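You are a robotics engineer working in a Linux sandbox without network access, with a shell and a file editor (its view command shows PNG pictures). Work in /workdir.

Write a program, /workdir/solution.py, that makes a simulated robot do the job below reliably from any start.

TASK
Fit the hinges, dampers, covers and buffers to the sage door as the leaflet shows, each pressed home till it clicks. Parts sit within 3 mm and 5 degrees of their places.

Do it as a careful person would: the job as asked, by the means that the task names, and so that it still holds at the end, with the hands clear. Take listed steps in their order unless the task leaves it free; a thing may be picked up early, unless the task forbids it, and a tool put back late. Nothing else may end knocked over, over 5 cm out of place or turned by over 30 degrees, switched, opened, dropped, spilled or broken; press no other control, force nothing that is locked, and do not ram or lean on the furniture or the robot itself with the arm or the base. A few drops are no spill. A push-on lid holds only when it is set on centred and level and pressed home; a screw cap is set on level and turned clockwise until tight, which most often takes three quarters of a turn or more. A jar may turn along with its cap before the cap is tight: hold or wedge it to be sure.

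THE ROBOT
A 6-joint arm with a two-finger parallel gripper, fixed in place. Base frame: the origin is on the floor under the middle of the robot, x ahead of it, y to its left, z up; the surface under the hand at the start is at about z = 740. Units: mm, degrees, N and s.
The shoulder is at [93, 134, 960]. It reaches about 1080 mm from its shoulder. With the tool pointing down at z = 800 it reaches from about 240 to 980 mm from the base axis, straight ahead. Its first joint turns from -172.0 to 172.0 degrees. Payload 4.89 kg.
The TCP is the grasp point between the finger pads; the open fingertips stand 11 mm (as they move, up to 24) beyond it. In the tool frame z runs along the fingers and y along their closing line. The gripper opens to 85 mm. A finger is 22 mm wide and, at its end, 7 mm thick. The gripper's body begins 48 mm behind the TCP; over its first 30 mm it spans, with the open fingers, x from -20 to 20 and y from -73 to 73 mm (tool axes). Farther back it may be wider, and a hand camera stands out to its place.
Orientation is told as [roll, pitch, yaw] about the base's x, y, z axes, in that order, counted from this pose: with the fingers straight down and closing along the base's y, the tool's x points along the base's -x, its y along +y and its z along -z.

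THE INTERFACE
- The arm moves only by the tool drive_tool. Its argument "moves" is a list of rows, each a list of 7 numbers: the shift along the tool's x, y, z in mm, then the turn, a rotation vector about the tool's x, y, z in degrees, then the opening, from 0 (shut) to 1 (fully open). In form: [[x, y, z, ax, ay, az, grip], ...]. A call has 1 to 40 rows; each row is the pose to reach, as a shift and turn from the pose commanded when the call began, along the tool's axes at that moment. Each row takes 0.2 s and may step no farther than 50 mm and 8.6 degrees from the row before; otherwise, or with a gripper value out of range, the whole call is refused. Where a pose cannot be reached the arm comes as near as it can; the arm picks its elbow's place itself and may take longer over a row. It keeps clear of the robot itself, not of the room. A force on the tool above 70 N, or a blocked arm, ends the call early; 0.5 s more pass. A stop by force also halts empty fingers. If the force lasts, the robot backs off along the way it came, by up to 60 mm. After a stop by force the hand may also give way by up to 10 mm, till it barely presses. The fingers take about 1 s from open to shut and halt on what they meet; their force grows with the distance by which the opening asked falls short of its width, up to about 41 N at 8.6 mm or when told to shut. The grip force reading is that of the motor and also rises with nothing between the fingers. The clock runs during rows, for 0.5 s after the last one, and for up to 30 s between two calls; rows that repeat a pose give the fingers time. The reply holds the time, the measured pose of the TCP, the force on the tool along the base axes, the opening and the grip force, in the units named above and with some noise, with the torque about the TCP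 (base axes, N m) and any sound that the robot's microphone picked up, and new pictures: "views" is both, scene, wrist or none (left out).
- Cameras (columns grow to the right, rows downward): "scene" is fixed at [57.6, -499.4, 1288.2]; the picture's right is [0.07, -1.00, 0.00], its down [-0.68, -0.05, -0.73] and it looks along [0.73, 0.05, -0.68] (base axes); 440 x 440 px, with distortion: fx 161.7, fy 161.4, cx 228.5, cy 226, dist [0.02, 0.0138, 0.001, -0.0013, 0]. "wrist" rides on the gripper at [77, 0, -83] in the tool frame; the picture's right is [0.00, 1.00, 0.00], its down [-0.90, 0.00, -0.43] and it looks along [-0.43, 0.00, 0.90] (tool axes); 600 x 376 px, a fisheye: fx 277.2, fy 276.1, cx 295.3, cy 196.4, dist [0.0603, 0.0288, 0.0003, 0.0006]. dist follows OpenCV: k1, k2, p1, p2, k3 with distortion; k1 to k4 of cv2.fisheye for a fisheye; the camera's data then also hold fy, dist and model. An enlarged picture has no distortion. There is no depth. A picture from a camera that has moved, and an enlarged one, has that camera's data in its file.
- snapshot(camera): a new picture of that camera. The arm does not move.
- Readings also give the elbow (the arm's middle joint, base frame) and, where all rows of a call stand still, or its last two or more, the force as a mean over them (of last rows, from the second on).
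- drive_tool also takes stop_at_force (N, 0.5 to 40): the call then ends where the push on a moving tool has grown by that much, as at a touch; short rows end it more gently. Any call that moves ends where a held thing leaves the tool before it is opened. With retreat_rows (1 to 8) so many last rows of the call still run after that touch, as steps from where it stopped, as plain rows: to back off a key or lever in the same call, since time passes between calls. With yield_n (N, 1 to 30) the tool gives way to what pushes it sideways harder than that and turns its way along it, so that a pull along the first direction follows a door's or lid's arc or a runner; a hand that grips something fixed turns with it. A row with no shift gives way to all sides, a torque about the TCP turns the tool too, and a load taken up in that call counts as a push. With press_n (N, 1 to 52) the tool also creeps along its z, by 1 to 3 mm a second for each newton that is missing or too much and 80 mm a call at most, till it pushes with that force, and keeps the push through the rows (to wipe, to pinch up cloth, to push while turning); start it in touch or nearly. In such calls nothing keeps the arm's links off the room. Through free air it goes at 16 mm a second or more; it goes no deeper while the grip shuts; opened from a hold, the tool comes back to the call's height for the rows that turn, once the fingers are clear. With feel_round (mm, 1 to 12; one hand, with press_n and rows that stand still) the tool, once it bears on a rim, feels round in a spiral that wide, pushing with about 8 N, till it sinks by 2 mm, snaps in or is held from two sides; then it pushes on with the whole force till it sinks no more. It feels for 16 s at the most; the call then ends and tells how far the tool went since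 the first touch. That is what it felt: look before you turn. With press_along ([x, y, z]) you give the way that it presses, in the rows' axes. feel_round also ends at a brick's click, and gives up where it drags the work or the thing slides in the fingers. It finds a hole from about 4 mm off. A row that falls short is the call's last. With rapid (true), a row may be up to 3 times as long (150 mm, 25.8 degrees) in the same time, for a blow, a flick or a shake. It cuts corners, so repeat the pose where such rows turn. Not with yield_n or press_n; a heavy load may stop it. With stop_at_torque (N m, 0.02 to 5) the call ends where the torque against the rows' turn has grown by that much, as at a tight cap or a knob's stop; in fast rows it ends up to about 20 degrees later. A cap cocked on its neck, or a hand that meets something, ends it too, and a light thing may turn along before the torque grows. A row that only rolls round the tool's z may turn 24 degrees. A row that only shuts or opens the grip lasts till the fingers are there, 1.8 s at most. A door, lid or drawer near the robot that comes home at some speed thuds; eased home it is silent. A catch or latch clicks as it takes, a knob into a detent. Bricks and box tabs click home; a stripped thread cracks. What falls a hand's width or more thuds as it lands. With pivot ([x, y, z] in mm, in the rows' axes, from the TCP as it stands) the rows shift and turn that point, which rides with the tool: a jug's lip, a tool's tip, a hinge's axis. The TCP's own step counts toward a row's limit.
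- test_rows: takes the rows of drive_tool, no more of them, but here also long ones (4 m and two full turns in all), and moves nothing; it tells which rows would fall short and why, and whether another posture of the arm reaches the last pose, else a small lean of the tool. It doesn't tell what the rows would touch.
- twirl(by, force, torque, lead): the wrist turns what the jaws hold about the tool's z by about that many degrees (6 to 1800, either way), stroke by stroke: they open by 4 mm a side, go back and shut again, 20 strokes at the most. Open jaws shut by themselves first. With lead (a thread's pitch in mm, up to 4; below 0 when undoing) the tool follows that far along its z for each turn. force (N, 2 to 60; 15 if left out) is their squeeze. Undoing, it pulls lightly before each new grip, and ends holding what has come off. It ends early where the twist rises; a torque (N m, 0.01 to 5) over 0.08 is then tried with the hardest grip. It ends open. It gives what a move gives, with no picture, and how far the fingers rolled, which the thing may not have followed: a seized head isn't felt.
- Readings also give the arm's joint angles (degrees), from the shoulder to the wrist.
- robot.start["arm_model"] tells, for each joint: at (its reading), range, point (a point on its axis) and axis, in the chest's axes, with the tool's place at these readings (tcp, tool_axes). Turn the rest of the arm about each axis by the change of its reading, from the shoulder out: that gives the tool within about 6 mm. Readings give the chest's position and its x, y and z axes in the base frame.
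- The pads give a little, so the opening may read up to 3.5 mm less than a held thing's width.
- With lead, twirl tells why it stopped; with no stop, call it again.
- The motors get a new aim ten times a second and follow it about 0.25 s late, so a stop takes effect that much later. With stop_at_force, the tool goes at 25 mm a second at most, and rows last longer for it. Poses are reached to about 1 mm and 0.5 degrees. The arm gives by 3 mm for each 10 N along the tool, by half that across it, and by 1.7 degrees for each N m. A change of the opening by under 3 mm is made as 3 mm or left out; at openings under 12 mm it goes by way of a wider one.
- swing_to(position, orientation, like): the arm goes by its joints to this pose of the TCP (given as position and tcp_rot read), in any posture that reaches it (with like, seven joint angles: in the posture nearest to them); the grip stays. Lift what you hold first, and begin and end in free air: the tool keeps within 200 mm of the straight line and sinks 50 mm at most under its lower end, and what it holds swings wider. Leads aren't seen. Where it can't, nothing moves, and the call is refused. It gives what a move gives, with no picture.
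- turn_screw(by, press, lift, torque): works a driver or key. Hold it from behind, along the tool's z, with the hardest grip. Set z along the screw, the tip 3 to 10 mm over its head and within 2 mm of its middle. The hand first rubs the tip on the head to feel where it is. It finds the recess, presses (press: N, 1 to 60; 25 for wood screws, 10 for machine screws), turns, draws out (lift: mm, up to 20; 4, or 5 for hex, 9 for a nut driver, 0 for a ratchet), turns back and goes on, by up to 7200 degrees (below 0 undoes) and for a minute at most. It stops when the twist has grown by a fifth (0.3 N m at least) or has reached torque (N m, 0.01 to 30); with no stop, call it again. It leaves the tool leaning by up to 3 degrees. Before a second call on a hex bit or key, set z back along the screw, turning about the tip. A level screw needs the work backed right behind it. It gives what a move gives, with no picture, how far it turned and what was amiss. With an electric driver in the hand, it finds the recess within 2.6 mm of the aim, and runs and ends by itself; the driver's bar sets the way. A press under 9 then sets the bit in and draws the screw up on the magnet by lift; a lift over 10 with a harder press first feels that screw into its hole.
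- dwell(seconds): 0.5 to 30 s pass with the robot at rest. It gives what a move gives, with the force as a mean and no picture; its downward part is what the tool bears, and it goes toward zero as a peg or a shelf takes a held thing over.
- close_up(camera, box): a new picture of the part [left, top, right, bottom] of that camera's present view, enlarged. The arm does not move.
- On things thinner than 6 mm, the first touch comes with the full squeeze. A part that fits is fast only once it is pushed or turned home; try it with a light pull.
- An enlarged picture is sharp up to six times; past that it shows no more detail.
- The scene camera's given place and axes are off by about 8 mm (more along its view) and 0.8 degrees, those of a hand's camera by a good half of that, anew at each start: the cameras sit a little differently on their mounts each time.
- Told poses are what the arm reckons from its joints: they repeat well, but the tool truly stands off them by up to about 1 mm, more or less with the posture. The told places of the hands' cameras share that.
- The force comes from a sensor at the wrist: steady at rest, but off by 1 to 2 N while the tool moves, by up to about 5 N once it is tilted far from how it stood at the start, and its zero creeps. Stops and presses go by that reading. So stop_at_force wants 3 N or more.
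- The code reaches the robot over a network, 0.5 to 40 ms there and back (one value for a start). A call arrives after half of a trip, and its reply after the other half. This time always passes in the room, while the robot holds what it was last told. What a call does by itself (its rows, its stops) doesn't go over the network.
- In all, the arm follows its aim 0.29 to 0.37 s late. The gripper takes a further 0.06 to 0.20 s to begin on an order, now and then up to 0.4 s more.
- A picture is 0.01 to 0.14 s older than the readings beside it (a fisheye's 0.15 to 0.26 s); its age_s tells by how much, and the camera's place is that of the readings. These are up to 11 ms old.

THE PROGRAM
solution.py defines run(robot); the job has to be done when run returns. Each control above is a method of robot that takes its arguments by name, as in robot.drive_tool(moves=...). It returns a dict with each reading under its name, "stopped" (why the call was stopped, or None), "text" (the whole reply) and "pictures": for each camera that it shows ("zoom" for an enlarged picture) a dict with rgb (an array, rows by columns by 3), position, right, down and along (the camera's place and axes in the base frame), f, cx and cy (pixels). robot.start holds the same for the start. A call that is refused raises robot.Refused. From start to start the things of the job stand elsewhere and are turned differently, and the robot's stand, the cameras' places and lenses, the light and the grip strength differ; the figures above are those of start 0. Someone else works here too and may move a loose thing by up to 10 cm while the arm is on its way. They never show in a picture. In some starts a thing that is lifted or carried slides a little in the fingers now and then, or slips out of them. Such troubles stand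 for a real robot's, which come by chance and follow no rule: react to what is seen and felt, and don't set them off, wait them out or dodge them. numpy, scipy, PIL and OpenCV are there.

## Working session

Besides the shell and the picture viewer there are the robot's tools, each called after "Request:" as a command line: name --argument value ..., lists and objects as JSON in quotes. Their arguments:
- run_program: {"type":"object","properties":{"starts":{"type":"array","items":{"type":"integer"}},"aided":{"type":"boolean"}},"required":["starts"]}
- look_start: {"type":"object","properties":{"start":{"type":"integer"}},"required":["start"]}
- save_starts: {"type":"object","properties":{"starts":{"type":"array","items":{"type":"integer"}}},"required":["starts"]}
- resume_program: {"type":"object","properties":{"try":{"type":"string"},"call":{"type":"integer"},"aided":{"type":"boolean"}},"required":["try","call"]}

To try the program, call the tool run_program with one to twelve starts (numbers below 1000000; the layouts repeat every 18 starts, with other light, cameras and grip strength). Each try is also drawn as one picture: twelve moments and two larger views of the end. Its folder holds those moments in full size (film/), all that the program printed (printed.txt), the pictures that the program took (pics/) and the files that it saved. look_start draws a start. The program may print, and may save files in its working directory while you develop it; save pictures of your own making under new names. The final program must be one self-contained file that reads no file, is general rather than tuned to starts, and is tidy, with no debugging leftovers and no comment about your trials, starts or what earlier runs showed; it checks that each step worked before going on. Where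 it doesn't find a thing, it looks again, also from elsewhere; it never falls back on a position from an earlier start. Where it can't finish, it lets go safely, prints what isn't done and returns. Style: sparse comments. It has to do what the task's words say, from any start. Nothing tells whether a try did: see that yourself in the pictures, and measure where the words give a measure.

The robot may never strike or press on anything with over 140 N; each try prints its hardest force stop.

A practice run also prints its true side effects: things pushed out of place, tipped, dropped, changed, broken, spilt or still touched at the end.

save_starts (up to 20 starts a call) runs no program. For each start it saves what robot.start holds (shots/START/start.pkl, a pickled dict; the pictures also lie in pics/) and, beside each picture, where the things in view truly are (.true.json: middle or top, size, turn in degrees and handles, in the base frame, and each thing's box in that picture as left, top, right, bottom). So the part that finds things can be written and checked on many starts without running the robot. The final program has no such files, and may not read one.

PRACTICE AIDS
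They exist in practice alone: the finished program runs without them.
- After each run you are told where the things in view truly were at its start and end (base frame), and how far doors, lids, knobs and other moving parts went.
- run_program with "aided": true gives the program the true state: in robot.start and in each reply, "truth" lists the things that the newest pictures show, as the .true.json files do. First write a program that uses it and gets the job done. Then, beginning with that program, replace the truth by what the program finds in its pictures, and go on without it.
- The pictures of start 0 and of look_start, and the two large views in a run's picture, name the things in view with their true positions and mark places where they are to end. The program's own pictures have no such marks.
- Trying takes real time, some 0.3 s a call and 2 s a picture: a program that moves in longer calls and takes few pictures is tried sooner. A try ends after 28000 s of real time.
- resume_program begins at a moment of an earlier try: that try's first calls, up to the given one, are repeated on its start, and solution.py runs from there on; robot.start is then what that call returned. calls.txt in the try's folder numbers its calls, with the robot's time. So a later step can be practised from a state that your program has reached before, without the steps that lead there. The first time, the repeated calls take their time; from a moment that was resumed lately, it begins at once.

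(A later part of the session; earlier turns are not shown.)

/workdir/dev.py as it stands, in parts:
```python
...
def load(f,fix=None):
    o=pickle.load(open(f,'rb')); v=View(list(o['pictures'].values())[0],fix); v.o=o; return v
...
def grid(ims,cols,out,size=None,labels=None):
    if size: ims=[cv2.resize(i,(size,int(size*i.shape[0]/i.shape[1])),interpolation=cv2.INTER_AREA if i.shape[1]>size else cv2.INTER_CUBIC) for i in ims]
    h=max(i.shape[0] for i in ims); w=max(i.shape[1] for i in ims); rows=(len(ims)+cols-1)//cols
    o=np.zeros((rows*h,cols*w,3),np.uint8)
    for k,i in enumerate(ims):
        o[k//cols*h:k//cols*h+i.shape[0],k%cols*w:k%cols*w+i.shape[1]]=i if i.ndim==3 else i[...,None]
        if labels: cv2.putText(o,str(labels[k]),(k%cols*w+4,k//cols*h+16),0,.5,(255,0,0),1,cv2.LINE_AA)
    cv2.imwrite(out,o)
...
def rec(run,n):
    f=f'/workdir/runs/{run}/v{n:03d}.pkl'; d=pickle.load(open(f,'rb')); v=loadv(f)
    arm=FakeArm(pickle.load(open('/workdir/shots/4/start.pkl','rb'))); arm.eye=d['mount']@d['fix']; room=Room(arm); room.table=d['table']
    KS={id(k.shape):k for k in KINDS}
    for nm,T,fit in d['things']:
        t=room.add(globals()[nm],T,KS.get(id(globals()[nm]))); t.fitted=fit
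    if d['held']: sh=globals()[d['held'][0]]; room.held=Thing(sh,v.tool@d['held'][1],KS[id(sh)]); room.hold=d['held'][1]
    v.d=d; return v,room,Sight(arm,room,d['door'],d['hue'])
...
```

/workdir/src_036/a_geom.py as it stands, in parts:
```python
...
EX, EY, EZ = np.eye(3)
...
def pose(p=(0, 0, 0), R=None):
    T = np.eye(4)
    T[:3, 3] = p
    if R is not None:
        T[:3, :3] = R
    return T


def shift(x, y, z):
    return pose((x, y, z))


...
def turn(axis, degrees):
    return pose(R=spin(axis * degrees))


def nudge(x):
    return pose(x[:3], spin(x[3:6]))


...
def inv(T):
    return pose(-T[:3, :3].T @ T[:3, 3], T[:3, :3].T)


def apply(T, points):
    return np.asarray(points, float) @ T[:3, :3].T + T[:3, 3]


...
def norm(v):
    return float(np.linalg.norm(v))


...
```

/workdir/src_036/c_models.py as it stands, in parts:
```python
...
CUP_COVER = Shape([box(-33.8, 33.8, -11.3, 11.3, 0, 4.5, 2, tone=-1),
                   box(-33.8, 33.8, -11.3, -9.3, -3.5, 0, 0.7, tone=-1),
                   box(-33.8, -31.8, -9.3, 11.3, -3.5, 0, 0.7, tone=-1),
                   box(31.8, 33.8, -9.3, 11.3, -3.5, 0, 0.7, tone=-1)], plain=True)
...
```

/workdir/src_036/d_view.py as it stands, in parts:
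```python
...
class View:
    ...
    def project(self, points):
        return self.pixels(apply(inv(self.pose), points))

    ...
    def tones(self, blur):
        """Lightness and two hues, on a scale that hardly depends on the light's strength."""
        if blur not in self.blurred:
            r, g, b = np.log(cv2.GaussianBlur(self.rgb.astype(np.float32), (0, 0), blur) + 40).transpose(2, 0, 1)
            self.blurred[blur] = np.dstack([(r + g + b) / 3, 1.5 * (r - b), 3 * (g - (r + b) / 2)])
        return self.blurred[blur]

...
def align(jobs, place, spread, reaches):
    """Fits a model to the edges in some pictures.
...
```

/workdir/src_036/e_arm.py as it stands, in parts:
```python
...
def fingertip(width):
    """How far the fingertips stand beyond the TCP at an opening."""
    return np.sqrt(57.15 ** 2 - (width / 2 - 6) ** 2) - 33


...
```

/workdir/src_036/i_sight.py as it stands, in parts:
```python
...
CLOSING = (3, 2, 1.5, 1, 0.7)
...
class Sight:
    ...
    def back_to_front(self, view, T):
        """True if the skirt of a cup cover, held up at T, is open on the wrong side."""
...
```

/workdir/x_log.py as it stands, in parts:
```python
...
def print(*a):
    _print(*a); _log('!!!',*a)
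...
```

View /workdir/view/o.png

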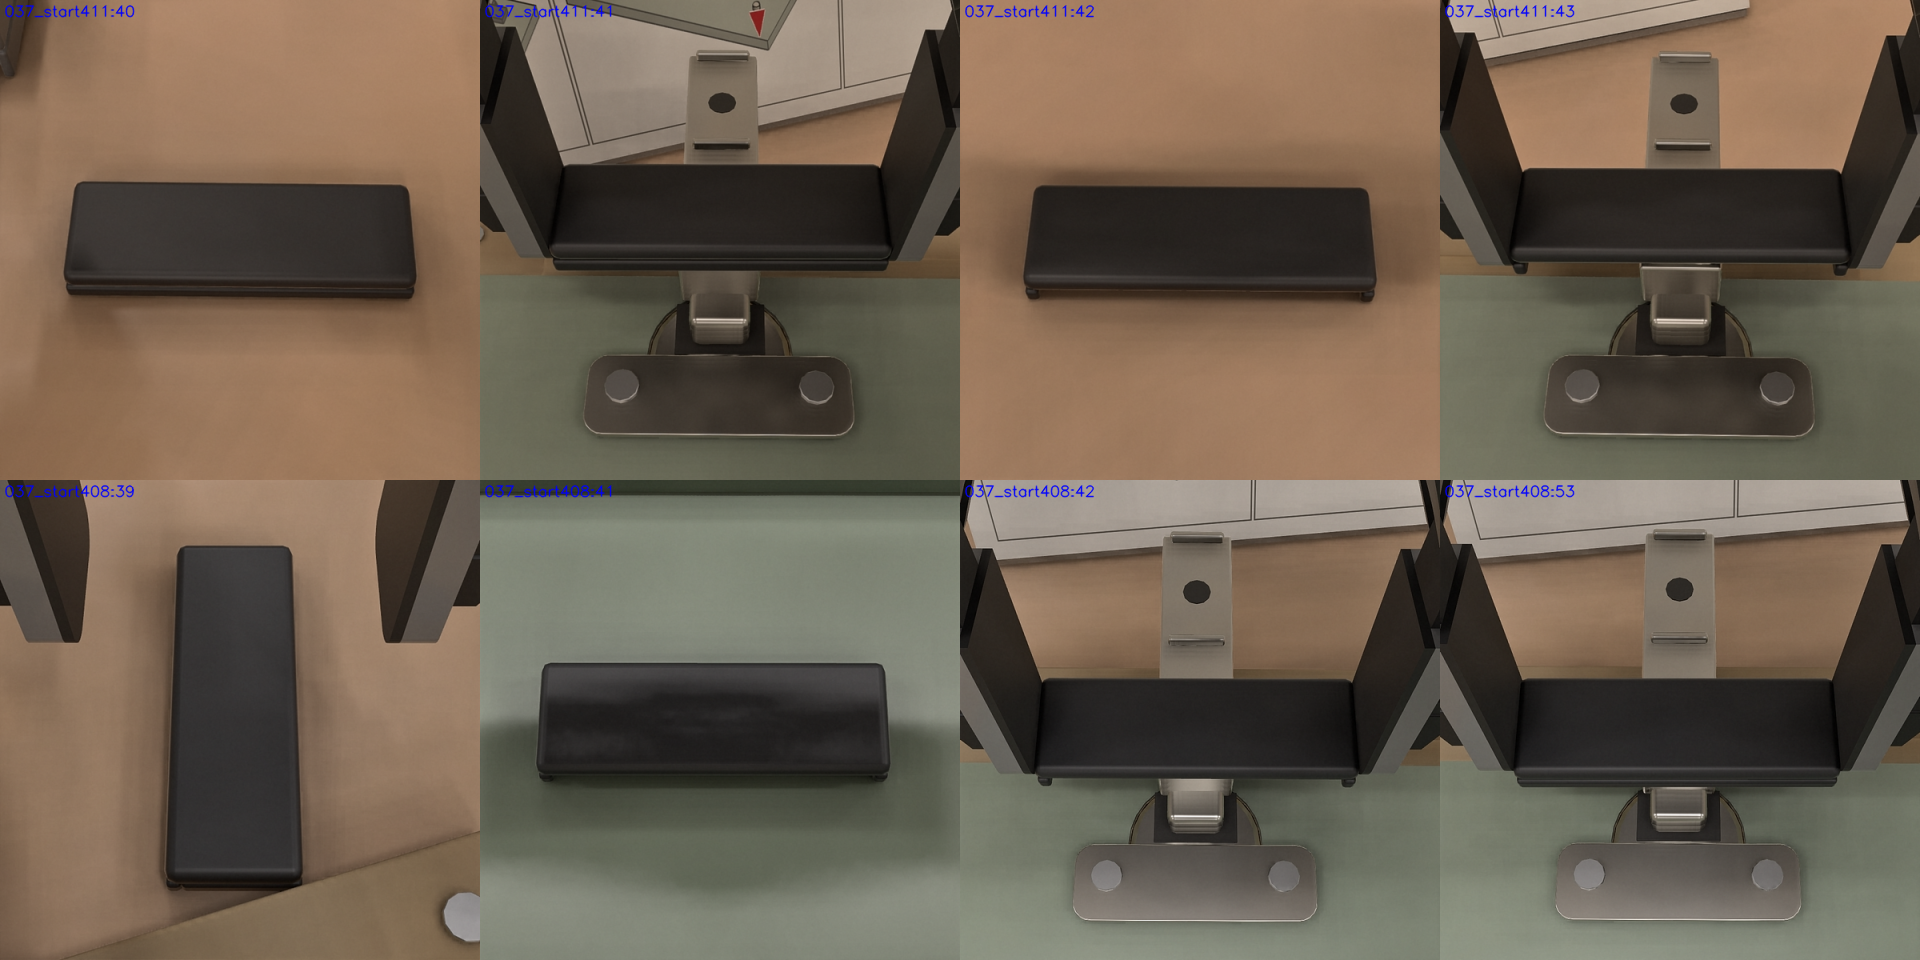

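```bash
cd /workdir; export OMP_NUM_THREADS=1; cat > /tmp/c0.py <<'E'
exec(open('/workdir/dev.py').read())
out=[]
for d in sorted(glob.glob('/workdir/runs/0[23]*')):
    run=os.path.basename(d)
    if run<'024': continue
    for f in sorted(glob.glob(d+'/v*.pkl')):
        p=pickle.load(open(f,'rb'))
        if p.get('held') and p['held'][0]=='CUP_COVER': out.append((run,int(f[-7:-4])))
pickle.dump(out,open('/tmp/cups.pkl','wb')); print(len(out))
E
python /tmp/c0.py; cat > /tmp/c1.py <<'E'
exec(open('/workdir/dev.py').read())
L=pickle.load(open('/tmp/cups.pkl','rb')); res=[]
pads=shift(0,0,fingertip(67.6)-5)
for run,n in L:
    v,room,S=rec(run,n); eye=S.arm.eye; down=-v.tool[2,:3]; doubt=[1.5,.8,.3,.6,1.5,1]; r=dict(run=run,n=n,w=v.width)
    for nm,H in (('a',room.hold),('b',room.hold@turn(EZ,180))):
        hold=lambda x: pads@nudge(x)@inv(pads)@H
        x,s=align([(v,CUP_COVER,[v.hand])],lambda x:[inv(eye)@hold(x)],doubt,CLOSING)
        y,t=align([(v,CUP_COVER,[v.hand])],lambda x:[inv(eye)@hold(x)],np.hypot(doubt,np.r_[4*down,0,3,0]),(5,)+CLOSING)
        r[nm]=(s,t,v.tool@hold(x),v.tool@hold(y),x,y)
    s,t,A,B,x,y=r['a']; T=B if (y[:3]@down>1.2 and t>s-.03 or t>s+.15) else A
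    r['T']=T; r['old']=S.back_to_front(v,T); r['near']=np.sign(apply(inv(T),v.pose[:3,3])[1]); res.append(r)
pickle.dump(res,open('/tmp/cupres.pkl','wb'))
for r in res:
    if r['old'] or r['a'][0]<0.95 or r['near']>0 : print(r['run'],r['n'],r['near'],r['old'],np.array(r['a'][:2]),np.array(r['b'][:2]),r['a'][5])
E
python /tmp/c1.py
```

```text
206
024_start0 30 -1.0 False [0.92 0.98] [0.38 0.86] [-0.79  0.   -1.09  0.03  1.18 -0.13]
024_start10 36 1.0 False [1.   0.98] [0.59 1.  ] [ 0.24 -0.15  1.36 -0.02 -1.18  0.1 ]
024_start6 37 -1.0 False [0.87 0.87] [0.96 0.82] [-0.17  0.    0.11 -0.01  0.49 -0.  ]
026_start1 37 -1.0 True [1. 1.] [0.23 0.98] [-1.21 -0.    0.41 -0.1   3.73  0.23]
026_start1 40 -1.0 True [0.62 1.  ] [0.52 0.99] [-1.84  0.   -0.53  0.01  5.79 -0.03]
026_start1 43 -1.0 True [0.63 1.  ] [0.79 0.98] [-2.1  -0.   -0.55 -0.13  7.31  0.31]
026_start1 47 -1.0 False [0.62 1.  ] [0.5 0.9] [-1.34  0.    0.15  0.1   4.32 -0.16]
027_start100 33 1.0 False [1. 1.] [0.53 0.95] [ 0.24 -0.11 -0.32  0.03  0.24 -0.11]
027_start103 32 1.0 False [0.99 0.99] [0.52 0.96] [ 0.03 -0.08  0.14 -0.04  0.16  0.23]
029_start120 51 -1.0 False [0.52 0.91] [0.48 0.94] [-2.3  -0.12  4.71 -0.11 12.09  0.27]
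029_start120 61 -1.0 False [0.52 0.96] [0.48 0.93] [-2.28 -0.01  5.07 -0.1  11.72  0.27]
030_start123 58 -1.0 False [0.52 0.99] [0.57 0.87] [-0.92 -0.8   4.35 -0.04  0.25  0.37]
030_start123 64 -1.0 False [0.54 0.88] [0.52 0.86] [ 0.12 -0.26  3.19 -0.09  1.79  0.28]
030_start123 68 -1.0 False [0.57 0.99] [0.53 0.86] [-0.99 -0.91  4.95 -0.03  0.26  0.32]
030_start127 72 -1.0 False [0.59 0.98] [0.52 0.98] [-1.73 -0.    0.34 -0.06  4.52  0.1 ]
030_start127 82 -1.0 False [0.92 0.91] [0.95 0.96] [-0.78  0.11 -0.17 -0.02  0.88 -0.02]
030_start127 95 1.0 False [1. 1.] [0.52 0.92] [-0.07  0.13  0.14  0.06 -0.01 -0.22]
030_start128 92 -1.0 False [0.83 0.86] [0.83 0.87] [-0.13 -0.07  0.92 -0.07  0.52  0.2 ]
030_start128 96 1.0 False [1. 1.] [0.76 0.82] [-1.11 -0.58  1.64  0.05  0.01 -0.03]
030_start128 100 1.0 False [0.99 0.99] [0.8  0.79] [-0.31 -0.39  0.31 -0.01 -0.69  0.15]
030_start128 110 -1.0 False [0.95 0.93] [0.97 0.8 ] [-0.25 -0.33  0.89 -0.09 -0.46  0.47]
030_start128 147 -1.0 False [0.57 0.91] [0.95 0.87] [-0.64 -0.45  5.27 -0.02 -0.33  0.26]
031_start134 63 1.0 False [1.   0.99] [0.52 0.99] [-0.3  -0.29  0.31  0.04 -0.49  0.04]
033_start223 50 1.0 True [0.95 0.93] [1. 1.] [  3.72  -0.    -1.98   0.06 -10.33  -0.24]
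033_start223 52 -1.0 False [0.87 0.99] [0.84 0.93] [ 0.27 -0.39 -0.79  0.3   0.3  -0.69]
033_start226 42 1.0 False [1.   0.99] [0.52 0.99] [-0.16 -0.19  0.31 -0.05 -0.83  0.13]
033_start227 46 -1.0 False [0.57 0.95] [0.73 0.91] [-1.85 -0.    2.6  -0.28  3.44  0.68]
034_start231 40 -1.0 True [0.8  0.51] [0.98 0.98] [-0.39  0.    0.45 -0.    1.38  0.01]
034_start232 41 -1.0 True [0.62 1.  ] [0.98 0.98] [-1.91 -0.    0.23 -0.03  7.78  0.08]
034_start232 43 -1.0 False [0.52 1.  ] [0.96 0.94] [-1.34  0.    1.07  0.06  5.17 -0.06]
034_start233 46 1.0 False [1.   0.98] [0.59 1.  ] [ 0.44 -0.04  0.86 -0.11 -1.32  0.35]
035_start301 52 1.0 False [0.97 1.  ] [0.49 0.91] [-1.11  0.37  1.9   0.07  0.44 -0.22]
036_start301 51 1.0 False [0.98 0.98] [0.49 0.9 ] [-0.6   0.21  0.95 -0.02  1.13  0.14]
036_start301 58 -1.0 True [0.56 0.9 ] [0.97 0.99] [-2.53 -0.12  0.81  0.09 10.55 -0.25]
036_start303 66 -1.0 True [0.5  0.66] [0.95 0.98] [-0.79 -0.03  1.73  0.07  4.25 -0.18]
036_start303 70 1.0 False [1. 1.] [0.54 1.  ] [ 0.1  -0.1   0.5   0.09 -0.77 -0.18]
036_start304 55 -1.0 False [0.62 1.  ] [0.56 0.98] [ 1.41  0.29 -0.68  0.02 -3.79 -0.09]
037_start406 42 -1.0 False [0.91 0.99] [0.47 0.9 ] [-0.33 -0.58  3.37 -0.05 -0.39  0.27]
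037_start406 44 1.0 False [0.98 0.98] [0.57 0.91] [-0.14 -0.25  1.81 -0.07 -0.6   0.23]
037_start408 42 -1.0 False [0.52 0.94] [0.99 1.  ] [-4.42 -0.    3.28 -0.03  6.79  0.16]
037_start408 50 -1.0 True [0.85 1.  ] [0.82 0.99] [-1.99 -0.    0.94 -0.19  5.98  0.37]
037_start409 46 1.0 False [0.53 1.  ] [0.49 0.92] [-0.14 -0.29  4.05 -0.08  2.29  0.36]
037_start409 51 -1.0 True [0.57 0.49] [1. 1.] [-1.15 -0.    1.16 -0.    4.14  0.01]
037_start409 56 1.0 False [1.   0.99] [0.52 0.98] [-0.05 -0.03  0.11 -0.02 -0.06  0.25]
037_start411 43 -1.0 False [0.69 0.86] [1. 1.] [ 0.88  0.   -0.75  0.05 -2.16  0.15]
```

```bash
cd /workdir; export OMP_NUM_THREADS=1; cat > /tmp/c2.py <<'E'
exec(open('/workdir/dev.py').read())
res=pickle.load(open('/tmp/cupres.pkl','rb'))
def legs(view,T):
    near = np.sign(apply(inv(T), view.pose[:3, 3])[1])
    xs, heights = np.arange(24, 33.6, 0.5), np.arange(2, -8, -0.1)
    out=[]
    for side in (-1,1):
        uv = view.project(apply(T, [(side*x, 10.5 * near, z) for z in heights for x in xs])).astype(np.float32).reshape(len(heights),-1,2)
        light = cv2.remap(view.tones(1.0)[..., 0], uv[..., 0], uv[..., 1], cv2.INTER_LINEAR)
        dark = light < (np.percentile(light[:10],50)+light[-10:].mean(0))/2
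        depth=dark.sum(0)*0.1
        out.append(depth[xs>30].max()-np.median(depth[xs<29]))
    return np.array(out)
ims=[];lab=[];rows=[]
for r in res:
    v,room,S=rec(r['run'],r['n']); T=r['T']; l=legs(v,T); r['legs']=l
    x,z=np.meshgrid(np.arange(-38,38,.16),np.arange(8,-10,-.16))
    uv=v.project(apply(T,np.c_[x.ravel(),np.full(x.size,10.5*r['near']),z.ravel()])).astype(np.float32).reshape(*x.shape,2)
    r['im']=cv2.remap(v.rgb,uv[...,0],uv[...,1],cv2.INTER_LINEAR)[...,::-1]
res.sort(key=lambda r:-r['legs'].mean())
print(np.array([r['legs'] for r in res]).round(1).tolist())
sel=res[:56]
grid([np.clip(r['im']*1.6,0,255).astype(np.uint8) for r in sel],4,'view/o.png',labels=[f"{r['run']}:{r['n']} {r['near']:.0f} {r['old']} {r['legs'].round(1)}" for r in sel])
E
python /tmp/c2.py
```

```text
[[5.0, 5.3], [5.1, 4.8], [4.7, 5.0], [4.6, 4.9], [4.6, 4.6], [4.4, 4.6], [4.4, 4.5], [4.4, 4.5], [4.5, 4.4], [4.4, 4.4], [4.3, 4.5], [4.4, 4.4], [3.6, 5.1], [4.4, 4.3], [4.4, 4.3], [4.3, 4.3], [4.2, 4.3], [4.2, 4.3], [4.5, 4.0], [4.0, 4.1], [4.1, 3.2], [3.4, 3.5], [3.4, 3.1], [3.2, 3.4], [4.0, 0.9], [4.8, 0.1], [2.5, 1.8], [2.3, 1.5], [3.0, 0.6], [0.2, 1.8], [0.7, 0.9], [0.8, 0.8], [0.8, 0.8], [0.5, 0.9], [0.6, 0.8], [1.2, 0.2], [0.9, 0.4], [0.4, 0.9], [0.4, 0.7], [0.6, 0.5], [0.8, 0.2], [0.6, 0.5], [0.9, 0.1], [0.6, 0.4], [0.9, 0.0], [0.9, 0.0], [0.8, 0.0], [0.7, 0.1], [0.7, 0.0], [0.6, 0.1], [0.7, 0.0], [0.6, 0.1], [0.7, 0.0], [0.6, 0.0], [0.5, 0.1], [0.6, 0.0], [0.6, 0.0], [0.6, 0.0], [0.6, 0.0], [0.6, 0.0], [0.6, 0.0], [0.7, -0.1], [0.6, 0.0], [0.5, 0.0], [0.5, 0.0], [0.5, 0.0], [0.6, -0.1], [0.5, 0.0], [0.5, 0.0], [0.5, 0.0], [0.4, 0.0], [0.5, -0.1], [0.4, 0.0], [0.5, -0.1], [0.3, 0.1], [0.4, 0.0], [0.4, 0.0], [0.3, 0.0], [0.5, -0.1], [0.3, 0.0], [0.3, 0.0], [0.2, 0.1], [0.2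, 0.1], [0.3, 0.0], [0.3, 0.0], [0.5, -0.2], [0.3, 0.0], [0.3, 0.0], [0.4, -0.1], [0.3, 0.0], [0.3, 0.0], [0.1, 0.2], [0.2, 0.0], [0.2, 0.1], [0.2, 0.0], [0.4, -0.2], [0.4, -0.2], [0.3, -0.1], [0.1, 0.1], [0.2, 0.0], [-0.1, 0.3], [0.2, 0.0], [0.3, -0.1], [0.1, 0.1], [0.2, 0.0], [0.3, -0.2], [0.2, -0.1], [0.2, -0.1], [0.0, 0.1], [0.0, 0.1], [0.2, -0.1], [0.0, 0.1], [0.1, 0.0], [0.1, 0.0], [0.1, 0.0], [0.1, 0.0], [0.1, 0.0], [0.1, 0.0], [0.1, 0.0], [0.1, 0.0], [0.0, 0.1], [0.1, 0.0], [0.2, -0.1], [0.0, 0.1], [0.0, 0.1], [0.0, 0.1], [0.0, 0.1], [0.1, 0.0], [0.9, -0.8], [0.0, 0.1], [0.0, 0.0], [0.0, 0.0], [0.0, 0.0], [0.0, 0.0], [0.0, 0.0], [0.0, 0.0], [-0.2, 0.2], [0.0, 0.0], [0.0, 0.0], [0.0, 0.0], [0.2, -0.2], [0.0, 0.0], [0.0, 0.0], [0.0, 0.0], [0.0, 0.0], [0.0, 0.0], [0.0, 0.0], [0.0, 0.0], [0.0, 0.0], [-0.1, 0.1], [0.0, 0.0], [0.0, 0.0], [0.0, 0.0], [0.0, 0.0], [-0.0, 0.0], [0.0, 0.0], [0.0, 0.0], [0.0, 0.0], [0.0, 0.0], [-0.1, 0.1], [0.5, -0.5], [0.0, -0.0], [0.5, -0.5], [0.0, -0.0], [0.0, -0.1], [0.0, -0.1], [-0.1, 0.0], [0.0, -0.1], [0.0, -0.1], [-0.1, 0.0], [0.0, -0.1], [0.0, -0.1], [-0.1, 0.0], [0.0, -0.1], [-0.1, 0.0], [0.0, -0.1], [0.0, -0.1], [-0.1, 0.0], [-0.1, 0.0], [0.0, -0.1], [0.0, -0.1], [-0.1, 0.0], [0.0, -0.2], [-0.0, -0.1], [-0.2, 0.0], [0.0, -0.2], [0.0, -0.2], [0.1, -0.3], [-0.0, -0.2], [0.1, -0.4], [-0.1, -0.2], [-0.2, -0.2], [-0.2, -0.3], [0.5, -1.0], [-0.2, -0.3], [0.0, -0.7], [0.4, -1.1], [0.3, -1.2], [0.2, -1.0], [0.0, -0.8], [0.6, -1.6], [-0.1, -1.1], [0.3, -1.8], [0.0, -1.6], [-1.5, -0.2], [0.3, -2.0]]
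```

View /workdir/view/o.png

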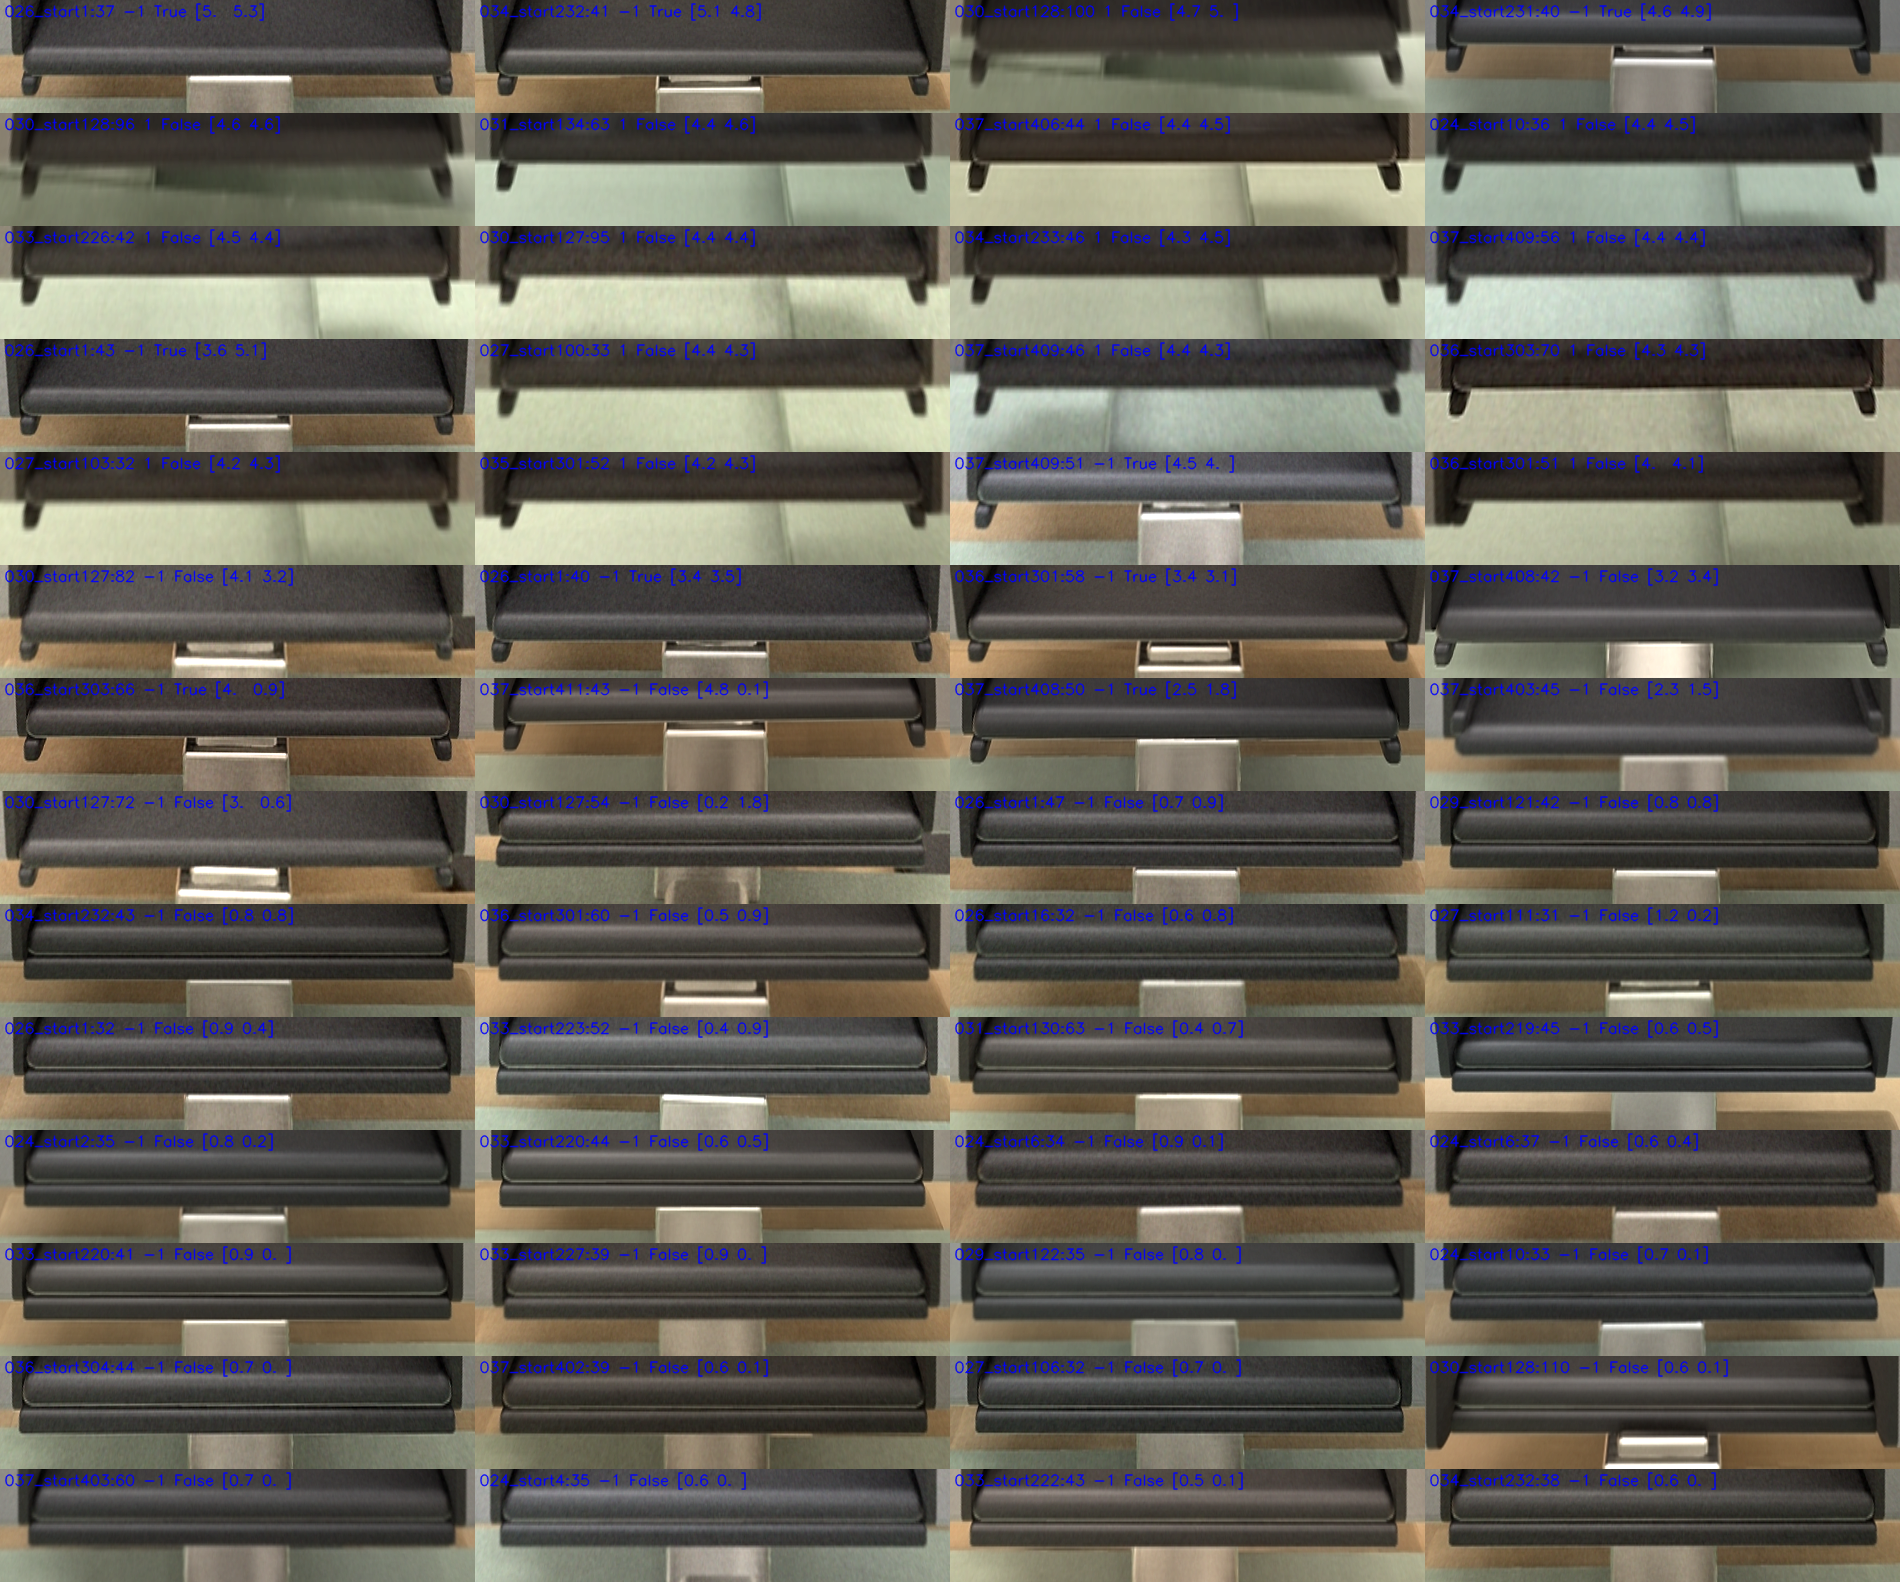

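```bash
cd /workdir; export OMP_NUM_THREADS=1; cat > /tmp/c3.py <<'E'
exec(open('/workdir/dev.py').read())
res=pickle.load(open('/tmp/cupres.pkl','rb'))
OPENL="026_start1:37 034_start232:41 030_start128:100 034_start231:40 030_start128:96 031_start134:63 037_start406:44 024_start10:36 033_start226:42 030_start127:95 034_start233:46 037_start409:56 026_start1:43 027_start100:33 037_start409:46 036_start303:70 027_start103:32 035_start301:52 037_start409:51 036_start301:51 030_start127:82 026_start1:40 036_start301:58 037_start408:42 036_start303:66 037_start411:43 037_start408:50 030_start127:72".split()
def legs(view,T,thr,xmax,zmin):
    near = np.sign(apply(inv(T), view.pose[:3, 3])[1])
    x,z=np.meshgrid(np.arange(22,xmax,.5),np.arange(4,zmin,-.1))
    out=[]
    for side in (-1,1):
        uv = view.project(apply(T, np.c_[side*x.ravel(),np.full(x.size,10.5*near),z.ravel()])).astype(np.float32).reshape(*x.shape,2)
        tones = cv2.remap(view.tones(1.0), uv[..., 0], uv[..., 1], cv2.INTER_LINEAR)
        d=tones-np.median(tones[:20],axis=(0,1)); d[...,0]=np.maximum(d[...,0],0)*.8
        depth=(np.linalg.norm(d,axis=2)<thr).sum(0)*0.1
        out.append(depth[x[0]>29].max()-np.median(depth[x[0]<29]))
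    return np.array(out)
V=[]
for r in res:
    v,room,S=rec(r['run'],r['n']); r['open']=f"{r['run']}:{r['n']}" in OPENL; r['P']=v.tool@room.hold; V.append(v)
for which in 'PT':
  for thr in (.2,.27,.35):
    for xmax,zmin in ((33.6,-9),(33.6,-13),(34.6,-13)):
        l=np.array([legs(v,r[which],thr,xmax,zmin) for v,r in zip(V,res)]); o=np.array([r['open'] for r in res]); m=l.mean(1)
        nm=np.array([f"{r['run'][:3]}_{r['run'][9:]}:{r['n']}" for r in res])
        i=np.argsort(m[o])[:3]; j=np.argsort(-m[~o])[:4]
        print(which,thr,xmax,zmin,'open',[(str(a),b.round(1).tolist()) for a,b in zip(nm[o][i],l[o][i])],'closed',[(str(a),b.round(1).tolist()) for a,b in zip(nm[~o][j],l[~o][j])])
E
python /tmp/c3.py
```

```text
P 0.2 33.6 -9 open [('037_409:46', [4.4, 2.2]), ('030_127:82', [2.7, 4.4]), ('026_1:43', [3.6, 3.7])] closed [('030_123:68', [2.4, 2.1]), ('037_406:42', [1.9, 1.9]), ('030_123:58', [1.9, 1.9]), ('037_403:45', [1.8, 1.8])]
P 0.2 33.6 -13 open [('037_409:46', [4.4, 2.2]), ('034_232:41', [3.0, 3.7]), ('030_127:82', [2.7, 4.4])] closed [('030_123:68', [2.4, 2.1]), ('037_406:42', [1.9, 1.9]), ('030_123:58', [1.9, 1.9]), ('037_403:45', [1.8, 1.8])]
P 0.2 34.6 -13 open [('034_232:41', [3.1, 3.7]), ('030_127:82', [2.7, 4.1]), ('037_409:46', [4.4, 2.4])] closed [('030_123:68', [2.0, 2.3]), ('030_123:58', [1.6, 2.2]), ('037_406:42', [1.8, 1.9]), ('030_124:49', [2.0, 1.6])]
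P 0.27 33.6 -9 open [('026_1:43', [0.7, 1.0]), ('026_1:40', [0.8, 1.3]), ('037_408:50', [-0.4, 3.9])] closed [('030_123:68', [1.2, 1.0]), ('030_124:49', [1.1, 1.1]), ('034_231:45', [0.7, 0.4]), ('030_127:54', [0.0, 1.1])]
P 0.27 33.6 -13 open [('026_1:40', [-3.2, -2.7]), ('026_1:43', [-3.2, -2.6]), ('036_303:66', [-0.8, -0.9])] closed [('030_123:68', [1.2, 1.0]), ('030_124:49', [1.1, 1.1]), ('034_231:45', [0.7, 0.4]), ('031_129:55', [1.0, 0.0])]
P 0.27 34.6 -13 open [('026_1:40', [-3.1, -2.7]), ('026_1:43', [-3.2, -2.6]), ('036_303:66', [-0.8, -0.9])] closed [('030_123:68', [1.1, 1.2]), ('030_128:84', [1.6, 0.1]), ('030_128:110', [1.4, 0.1]), ('034_231:45', [0.8, 0.6])]
P 0.35 33.6 -9 open [('037_408:42', [-0.6, -0.6]), ('037_411:43', [0.1, 0.1]), ('030_127:82', [0.8, 2.8])] closed [('030_127:54', [0.0, 0.7]), ('035_303:62', [0.1, 0.1]), ('033_225:50', [0.1, 0.0]), ('026_15:29', [0.2, -0.1])]
P 0.35 33.6 -13 open [('037_411:43', [-2.5, -0.2]), ('037_408:42', [-0.6, -0.6]), ('030_127:82', [-1.5, 2.8])] closed [('030_127:54', [0.0, 0.7]), ('033_225:50', [0.2, 0.0]), ('035_303:62', [0.1, 0.1]), ('024_6:34', [-0.1, 0.2])]
P 0.35 34.6 -13 open [('037_411:43', [-3.9, -4.0]), ('037_408:42', [-0.6, -0.7]), ('030_127:82', [-1.6, 2.8])] closed [('030_128:84', [1.7, 0.1]), ('030_128:110', [1.2, 0.2]), ('030_127:54', [0.0, 0.7]), ('033_225:50', [0.2, 0.0])]
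T 0.2 33.6 -9 open [('037_408:42', [1.5, 4.2]), ('026_1:40', [3.1, 3.4]), ('030_127:82', [2.8, 4.0])] closed [('037_403:45', [2.1, 1.4]), ('030_127:54', [0.0, 1.5]), ('029_120:61', [0.0, 0.8]), ('029_120:51', [-0.1, 0.6])]
T 0.2 33.6 -13 open [('037_408:42', [1.5, 4.2]), ('026_1:40', [3.1, 3.4]), ('030_127:82', [2.8, 4.0])] closed [('037_403:45', [2.1, 1.4]), ('030_127:54', [0.0, 1.5]), ('029_120:61', [0.0, 0.8]), ('029_120:51', [-0.1, 0.6])]
T 0.2 34.6 -13 open [('030_127:82', [2.8, 4.0]), ('036_303:66', [3.8, 3.9]), ('036_301:51', [3.9, 4.0])] closed [('037_403:45', [2.0, 1.4]), ('030_127:54', [0.0, 1.5]), ('030_128:84', [1.0, -0.1]), ('029_120:61', [0.0, 0.9])]
T 0.27 33.6 -9 open [('037_408:50', [-0.1, 4.0]), ('030_127:82', [2.6, 2.7]), ('037_408:42', [1.9, 3.6])] closed [('037_403:45', [1.2, -0.1]), ('024_6:37', [0.0, 0.2]), ('033_219:45', [0.0, 0.1]), ('029_120:51', [0.1, 0.0])]
T 0.27 33.6 -13 open [('037_408:50', [-3.4, 4.0]), ('030_127:82', [2.6, 2.7]), ('037_408:42', [1.9, 3.6])] closed [('037_403:45', [1.2, -0.1]), ('029_120:51', [0.1, 0.0]), ('030_128:110', [0.0, 0.1]), ('030_128:73', [0.0, 0.0])]
T 0.27 34.6 -13 open [('037_408:50', [-4.1, 3.9]), ('030_127:82', [2.7, 2.9]), ('026_1:37', [3.3, 3.2])] closed [('030_128:84', [1.1, 0.0]), ('037_403:45', [1.2, -0.1]), ('030_128:110', [0.5, 0.2]), ('029_120:51', [0.2, 0.0])]
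T 0.35 33.6 -9 open [('034_231:40', [-0.2, 4.1]), ('030_128:96', [4.0, 0.2]), ('037_408:42', [1.3, 2.9])] closed [('030_127:54', [0.0, 0.8]), ('029_121:37', [0.0, 0.1]), ('030_128:110', [0.0, 0.1]), ('033_225:50', [0.1, 0.0])]
T 0.35 33.6 -13 open [('036_303:66', [-2.0, -1.7]), ('034_231:40', [-2.2, 0.9]), ('037_411:43', [-3.9, 4.4])] closed [('030_127:54', [0.0, 0.9]), ('033_225:50', [0.1, 0.0]), ('029_121:37', [0.0, 0.1]), ('034_229:45', [0.0, 0.1])]
T 0.35 34.6 -13 open [('036_303:66', [-2.0, -1.8]), ('037_409:51', [-2.7, 3.7]), ('037_411:43', [-3.1, 4.4])] closed [('030_127:54', [0.0, 0.9]), ('030_128:84', [1.3, -0.6]), ('029_121:37', [0.0, 0.1]), ('034_229:45', [0.0, 0.1])]
```

```bash
cd /workdir; export OMP_NUM_THREADS=1; python - <<'E'
s=open('/tmp/c3.py').read()
a=s.index('def legs'); b=s.index('V=[]')
s=s[:a]+'''def legs(view,T,thr,xmax,zmin):
    near = np.sign(apply(inv(T), view.pose[:3, 3])[1])
    x,z=np.meshgrid(np.arange(24,xmax,.25),np.arange(4,zmin,-.25))
    out=[]
    for side in (-1,1):
        uv = view.project(apply(T, np.c_[side*x.ravel(),np.full(x.size,10.5*near),z.ravel()])).astype(np.float32).reshape(*x.shape,2)
        tones = cv2.remap(view.tones(1.0), uv[..., 0], uv[..., 1], cv2.INTER_LINEAR)
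        d=np.linalg.norm((tones-np.median(tones[:8],axis=(0,1)))*[thr,1,1],axis=2).astype(np.float32)
        d=cv2.blur(d,(3,8))
        mid=np.median(d[:,x[0]<28],axis=1); leg=d[:,x[0]>29].min(1)
        out.append(((mid-leg)/(mid+0.1)).max()*10)
    return np.array(out)
'''+s[b:].replace('(.2,.27,.35)','(.3,.6,1)').replace('((33.6,-9),(33.6,-13),(34.6,-13))','((33.6,-9),(34.6,-9),(34.6,-12))')
open('/tmp/c4.py','w').write(s)
E
python /tmp/c4.py
```

```text
P 0.3 33.6 -9 open [('034_233:46', [4.900000095367432, 5.400000095367432]), ('030_128:100', [5.099999904632568, 5.300000190734863]), ('030_128:96', [4.800000190734863, 5.699999809265137])] closed [('030_123:68', [2.700000047683716, 2.799999952316284]), ('030_127:54', [1.2000000476837158, 4.099999904632568]), ('031_129:55', [2.5999999046325684, 2.5999999046325684]), ('030_123:58', [2.799999952316284, 2.0])]
P 0.3 34.6 -9 open [('030_128:96', [4.800000190734863, 5.699999809265137]), ('034_233:46', [5.300000190734863, 5.5]), ('030_128:100', [5.5, 5.400000095367432])] closed [('030_127:54', [1.2000000476837158, 5.0]), ('030_128:84', [4.800000190734863, 1.2000000476837158]), ('030_123:68', [2.5, 2.700000047683716]), ('031_129:55', [2.5999999046325684, 2.4000000953674316])]
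P 0.3 34.6 -12 open [('030_128:96', [4.800000190734863, 5.699999809265137]), ('034_233:46', [5.300000190734863, 5.5]), ('030_128:100', [5.5, 5.400000095367432])] closed [('030_127:54', [1.2000000476837158, 5.0]), ('030_128:84', [4.800000190734863, 1.2000000476837158]), ('030_123:68', [2.5, 2.700000047683716]), ('031_129:55', [2.5999999046325684, 2.4000000953674316])]
P 0.6 33.6 -9 open [('030_128:96', [5.099999904632568, 6.0]), ('026_1:40', [6.099999904632568, 5.900000095367432]), ('037_408:42', [6.099999904632568, 6.199999809265137])] closed [('030_123:68', [4.599999904632568, 4.0]), ('037_403:45', [4.199999809265137, 3.700000047683716]), ('031_129:55', [4.0, 3.799999952316284]), ('031_129:49', [3.9000000953674316, 3.5])]
P 0.6 34.6 -9 open [('030_128:96', [5.199999809265137, 5.900000095367432]), ('026_1:40', [6.300000190734863, 5.900000095367432]), ('037_408:42', [6.099999904632568, 6.199999809265137])] closed [('030_123:68', [4.400000095367432, 3.799999952316284]), ('037_403:45', [4.300000190734863, 3.5999999046325684]), ('031_129:55', [3.9000000953674316, 3.5]), ('034_231:45', [3.700000047683716, 3.700000047683716])]
P 0.6 34.6 -12 open [('030_128:96', [5.199999809265137, 5.900000095367432]), ('026_1:40', [6.300000190734863, 5.900000095367432]), ('037_408:42', [6.099999904632568, 6.199999809265137])] closed [('030_123:68', [4.400000095367432, 3.799999952316284]), ('037_403:45', [4.300000190734863, 3.5999999046325684]), ('031_129:55', [3.9000000953674316, 3.5]), ('034_231:45', [3.700000047683716, 3.700000047683716])]
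P 1 33.6 -9 open [('026_1:40', [5.099999904632568, 4.5]), ('036_303:66', [5.300000190734863, 4.800000190734863]), ('036_301:58', [5.300000190734863, 5.599999904632568])] closed [('030_123:68', [6.0, 4.800000190734863]), ('037_403:45', [5.599999904632568, 4.800000190734863]), ('031_129:55', [5.5, 4.699999809265137]), ('031_129:49', [5.599999904632568, 4.300000190734863])]
P 1 34.6 -9 open [('026_1:40', [5.300000190734863, 4.699999809265137]), ('036_303:66', [6.199999809265137, 4.900000095367432]), ('036_301:58', [5.400000095367432, 5.800000190734863])] closed [('030_123:68', [5.900000095367432, 4.800000190734863]), ('037_403:45', [5.599999904632568, 4.800000190734863]), ('031_129:49', [5.699999809265137, 4.199999809265137]), ('031_129:55', [5.699999809265137, 4.300000190734863])]
P 1 34.6 -12 open [('026_1:40', [5.300000190734863, 4.699999809265137]), ('036_303:66', [6.199999809265137, 4.900000095367432]), ('036_301:58', [5.400000095367432, 5.800000190734863])] closed [('030_123:68', [5.900000095367432, 4.800000190734863]), ('037_403:45', [5.599999904632568, 4.800000190734863]), ('031_129:49', [5.699999809265137, 4.199999809265137]), ('031_129:55', [5.699999809265137, 4.300000190734863])]
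T 0.3 33.6 -9 open [('037_408:42', [1.2999999523162842, 4.0]), ('030_128:96', [4.800000190734863, 5.699999809265137]), ('030_128:100', [5.5, 5.199999809265137])] closed [('030_127:54', [1.2000000476837158, 4.300000190734863]), ('037_403:45', [2.5, 2.299999952316284]), ('030_128:110', [2.4000000953674316, 1.7999999523162842]), ('033_221:38', [2.200000047683716, 1.2999999523162842])]
T 0.3 34.6 -9 open [('037_408:42', [4.900000095367432, 4.800000190734863]), ('030_128:96', [4.800000190734863, 5.699999809265137]), ('030_128:100', [5.5, 5.199999809265137])] closed [('030_127:54', [1.2000000476837158, 5.0]), ('037_403:45', [2.5999999046325684, 2.200000047683716]), ('030_128:110', [2.5, 2.0999999046325684]), ('030_128:84', [3.0, 0.800000011920929])]
T 0.3 34.6 -12 open [('037_408:42', [4.900000095367432, 4.800000190734863]), ('030_128:96', [4.800000190734863, 5.699999809265137]), ('030_128:100', [5.5, 5.199999809265137])] closed [('030_127:54', [1.2000000476837158, 5.0]), ('037_403:45', [2.5999999046325684, 2.200000047683716]), ('030_128:110', [2.5, 2.0999999046325684]), ('030_128:84', [3.0, 0.800000011920929])]
T 0.6 33.6 -9 open [('037_408:42', [2.0999999046325684, 5.199999809265137]), ('030_128:96', [5.099999904632568, 5.900000095367432]), ('030_128:100', [6.099999904632568, 6.300000190734863])] closed [('037_403:45', [4.400000095367432, 3.5999999046325684]), ('030_128:110', [3.799999952316284, 3.200000047683716]), ('030_127:54', [1.0, 4.0]), ('030_124:56', [1.7999999523162842, 2.700000047683716])]
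T 0.6 34.6 -9 open [('037_408:42', [5.5, 5.5]), ('030_128:96', [5.199999809265137, 5.900000095367432]), ('030_128:100', [6.099999904632568, 6.300000190734863])] closed [('037_403:45', [4.5, 3.5999999046325684]), ('030_128:110', [4.0, 3.5]), ('030_127:54', [1.0, 5.0]), ('030_124:56', [2.200000047683716, 2.799999952316284])]
T 0.6 34.6 -12 open [('037_408:42', [5.5, 5.5]), ('030_128:96', [5.199999809265137, 5.900000095367432]), ('030_128:100', [6.099999904632568, 6.300000190734863])] closed [('037_403:45', [4.5, 3.5999999046325684]), ('030_128:110', [4.0, 3.5]), ('030_127:54', [1.0, 5.0]), ('030_124:56', [2.200000047683716, 2.799999952316284])]
T 1 33.6 -9 open [('037_408:42', [2.799999952316284, 6.300000190734863]), ('037_408:50', [4.599999904632568, 7.0]), ('030_128:96', [5.900000095367432, 6.300000190734863])] closed [('037_403:45', [5.800000190734863, 4.699999809265137]), ('030_128:110', [5.0, 4.300000190734863]), ('030_124:56', [2.5, 3.700000047683716]), ('030_123:68', [2.9000000953674316, 3.0999999046325684])]
T 1 34.6 -9 open [('037_408:50', [5.099999904632568, 7.0]), ('030_128:96', [6.199999809265137, 6.199999809265137]), ('037_409:51', [6.599999904632568, 5.900000095367432])] closed [('037_403:45', [5.800000190734863, 4.699999809265137]), ('030_128:110', [5.199999809265137, 4.599999904632568]), ('030_124:56', [2.9000000953674316, 3.799999952316284]), ('027_105:36', [3.0999999046325684, 3.299999952316284])]
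T 1 34.6 -12 open [('037_408:50', [5.099999904632568, 7.0]), ('030_128:96', [6.199999809265137, 6.199999809265137]), ('037_409:51', [6.599999904632568, 5.900000095367432])] closed [('037_403:45', [5.800000190734863, 4.699999809265137]), ('030_128:110', [5.199999809265137, 4.599999904632568]), ('030_124:56', [2.9000000953674316, 3.799999952316284]), ('027_105:36', [3.0999999046325684, 3.299999952316284])]
```

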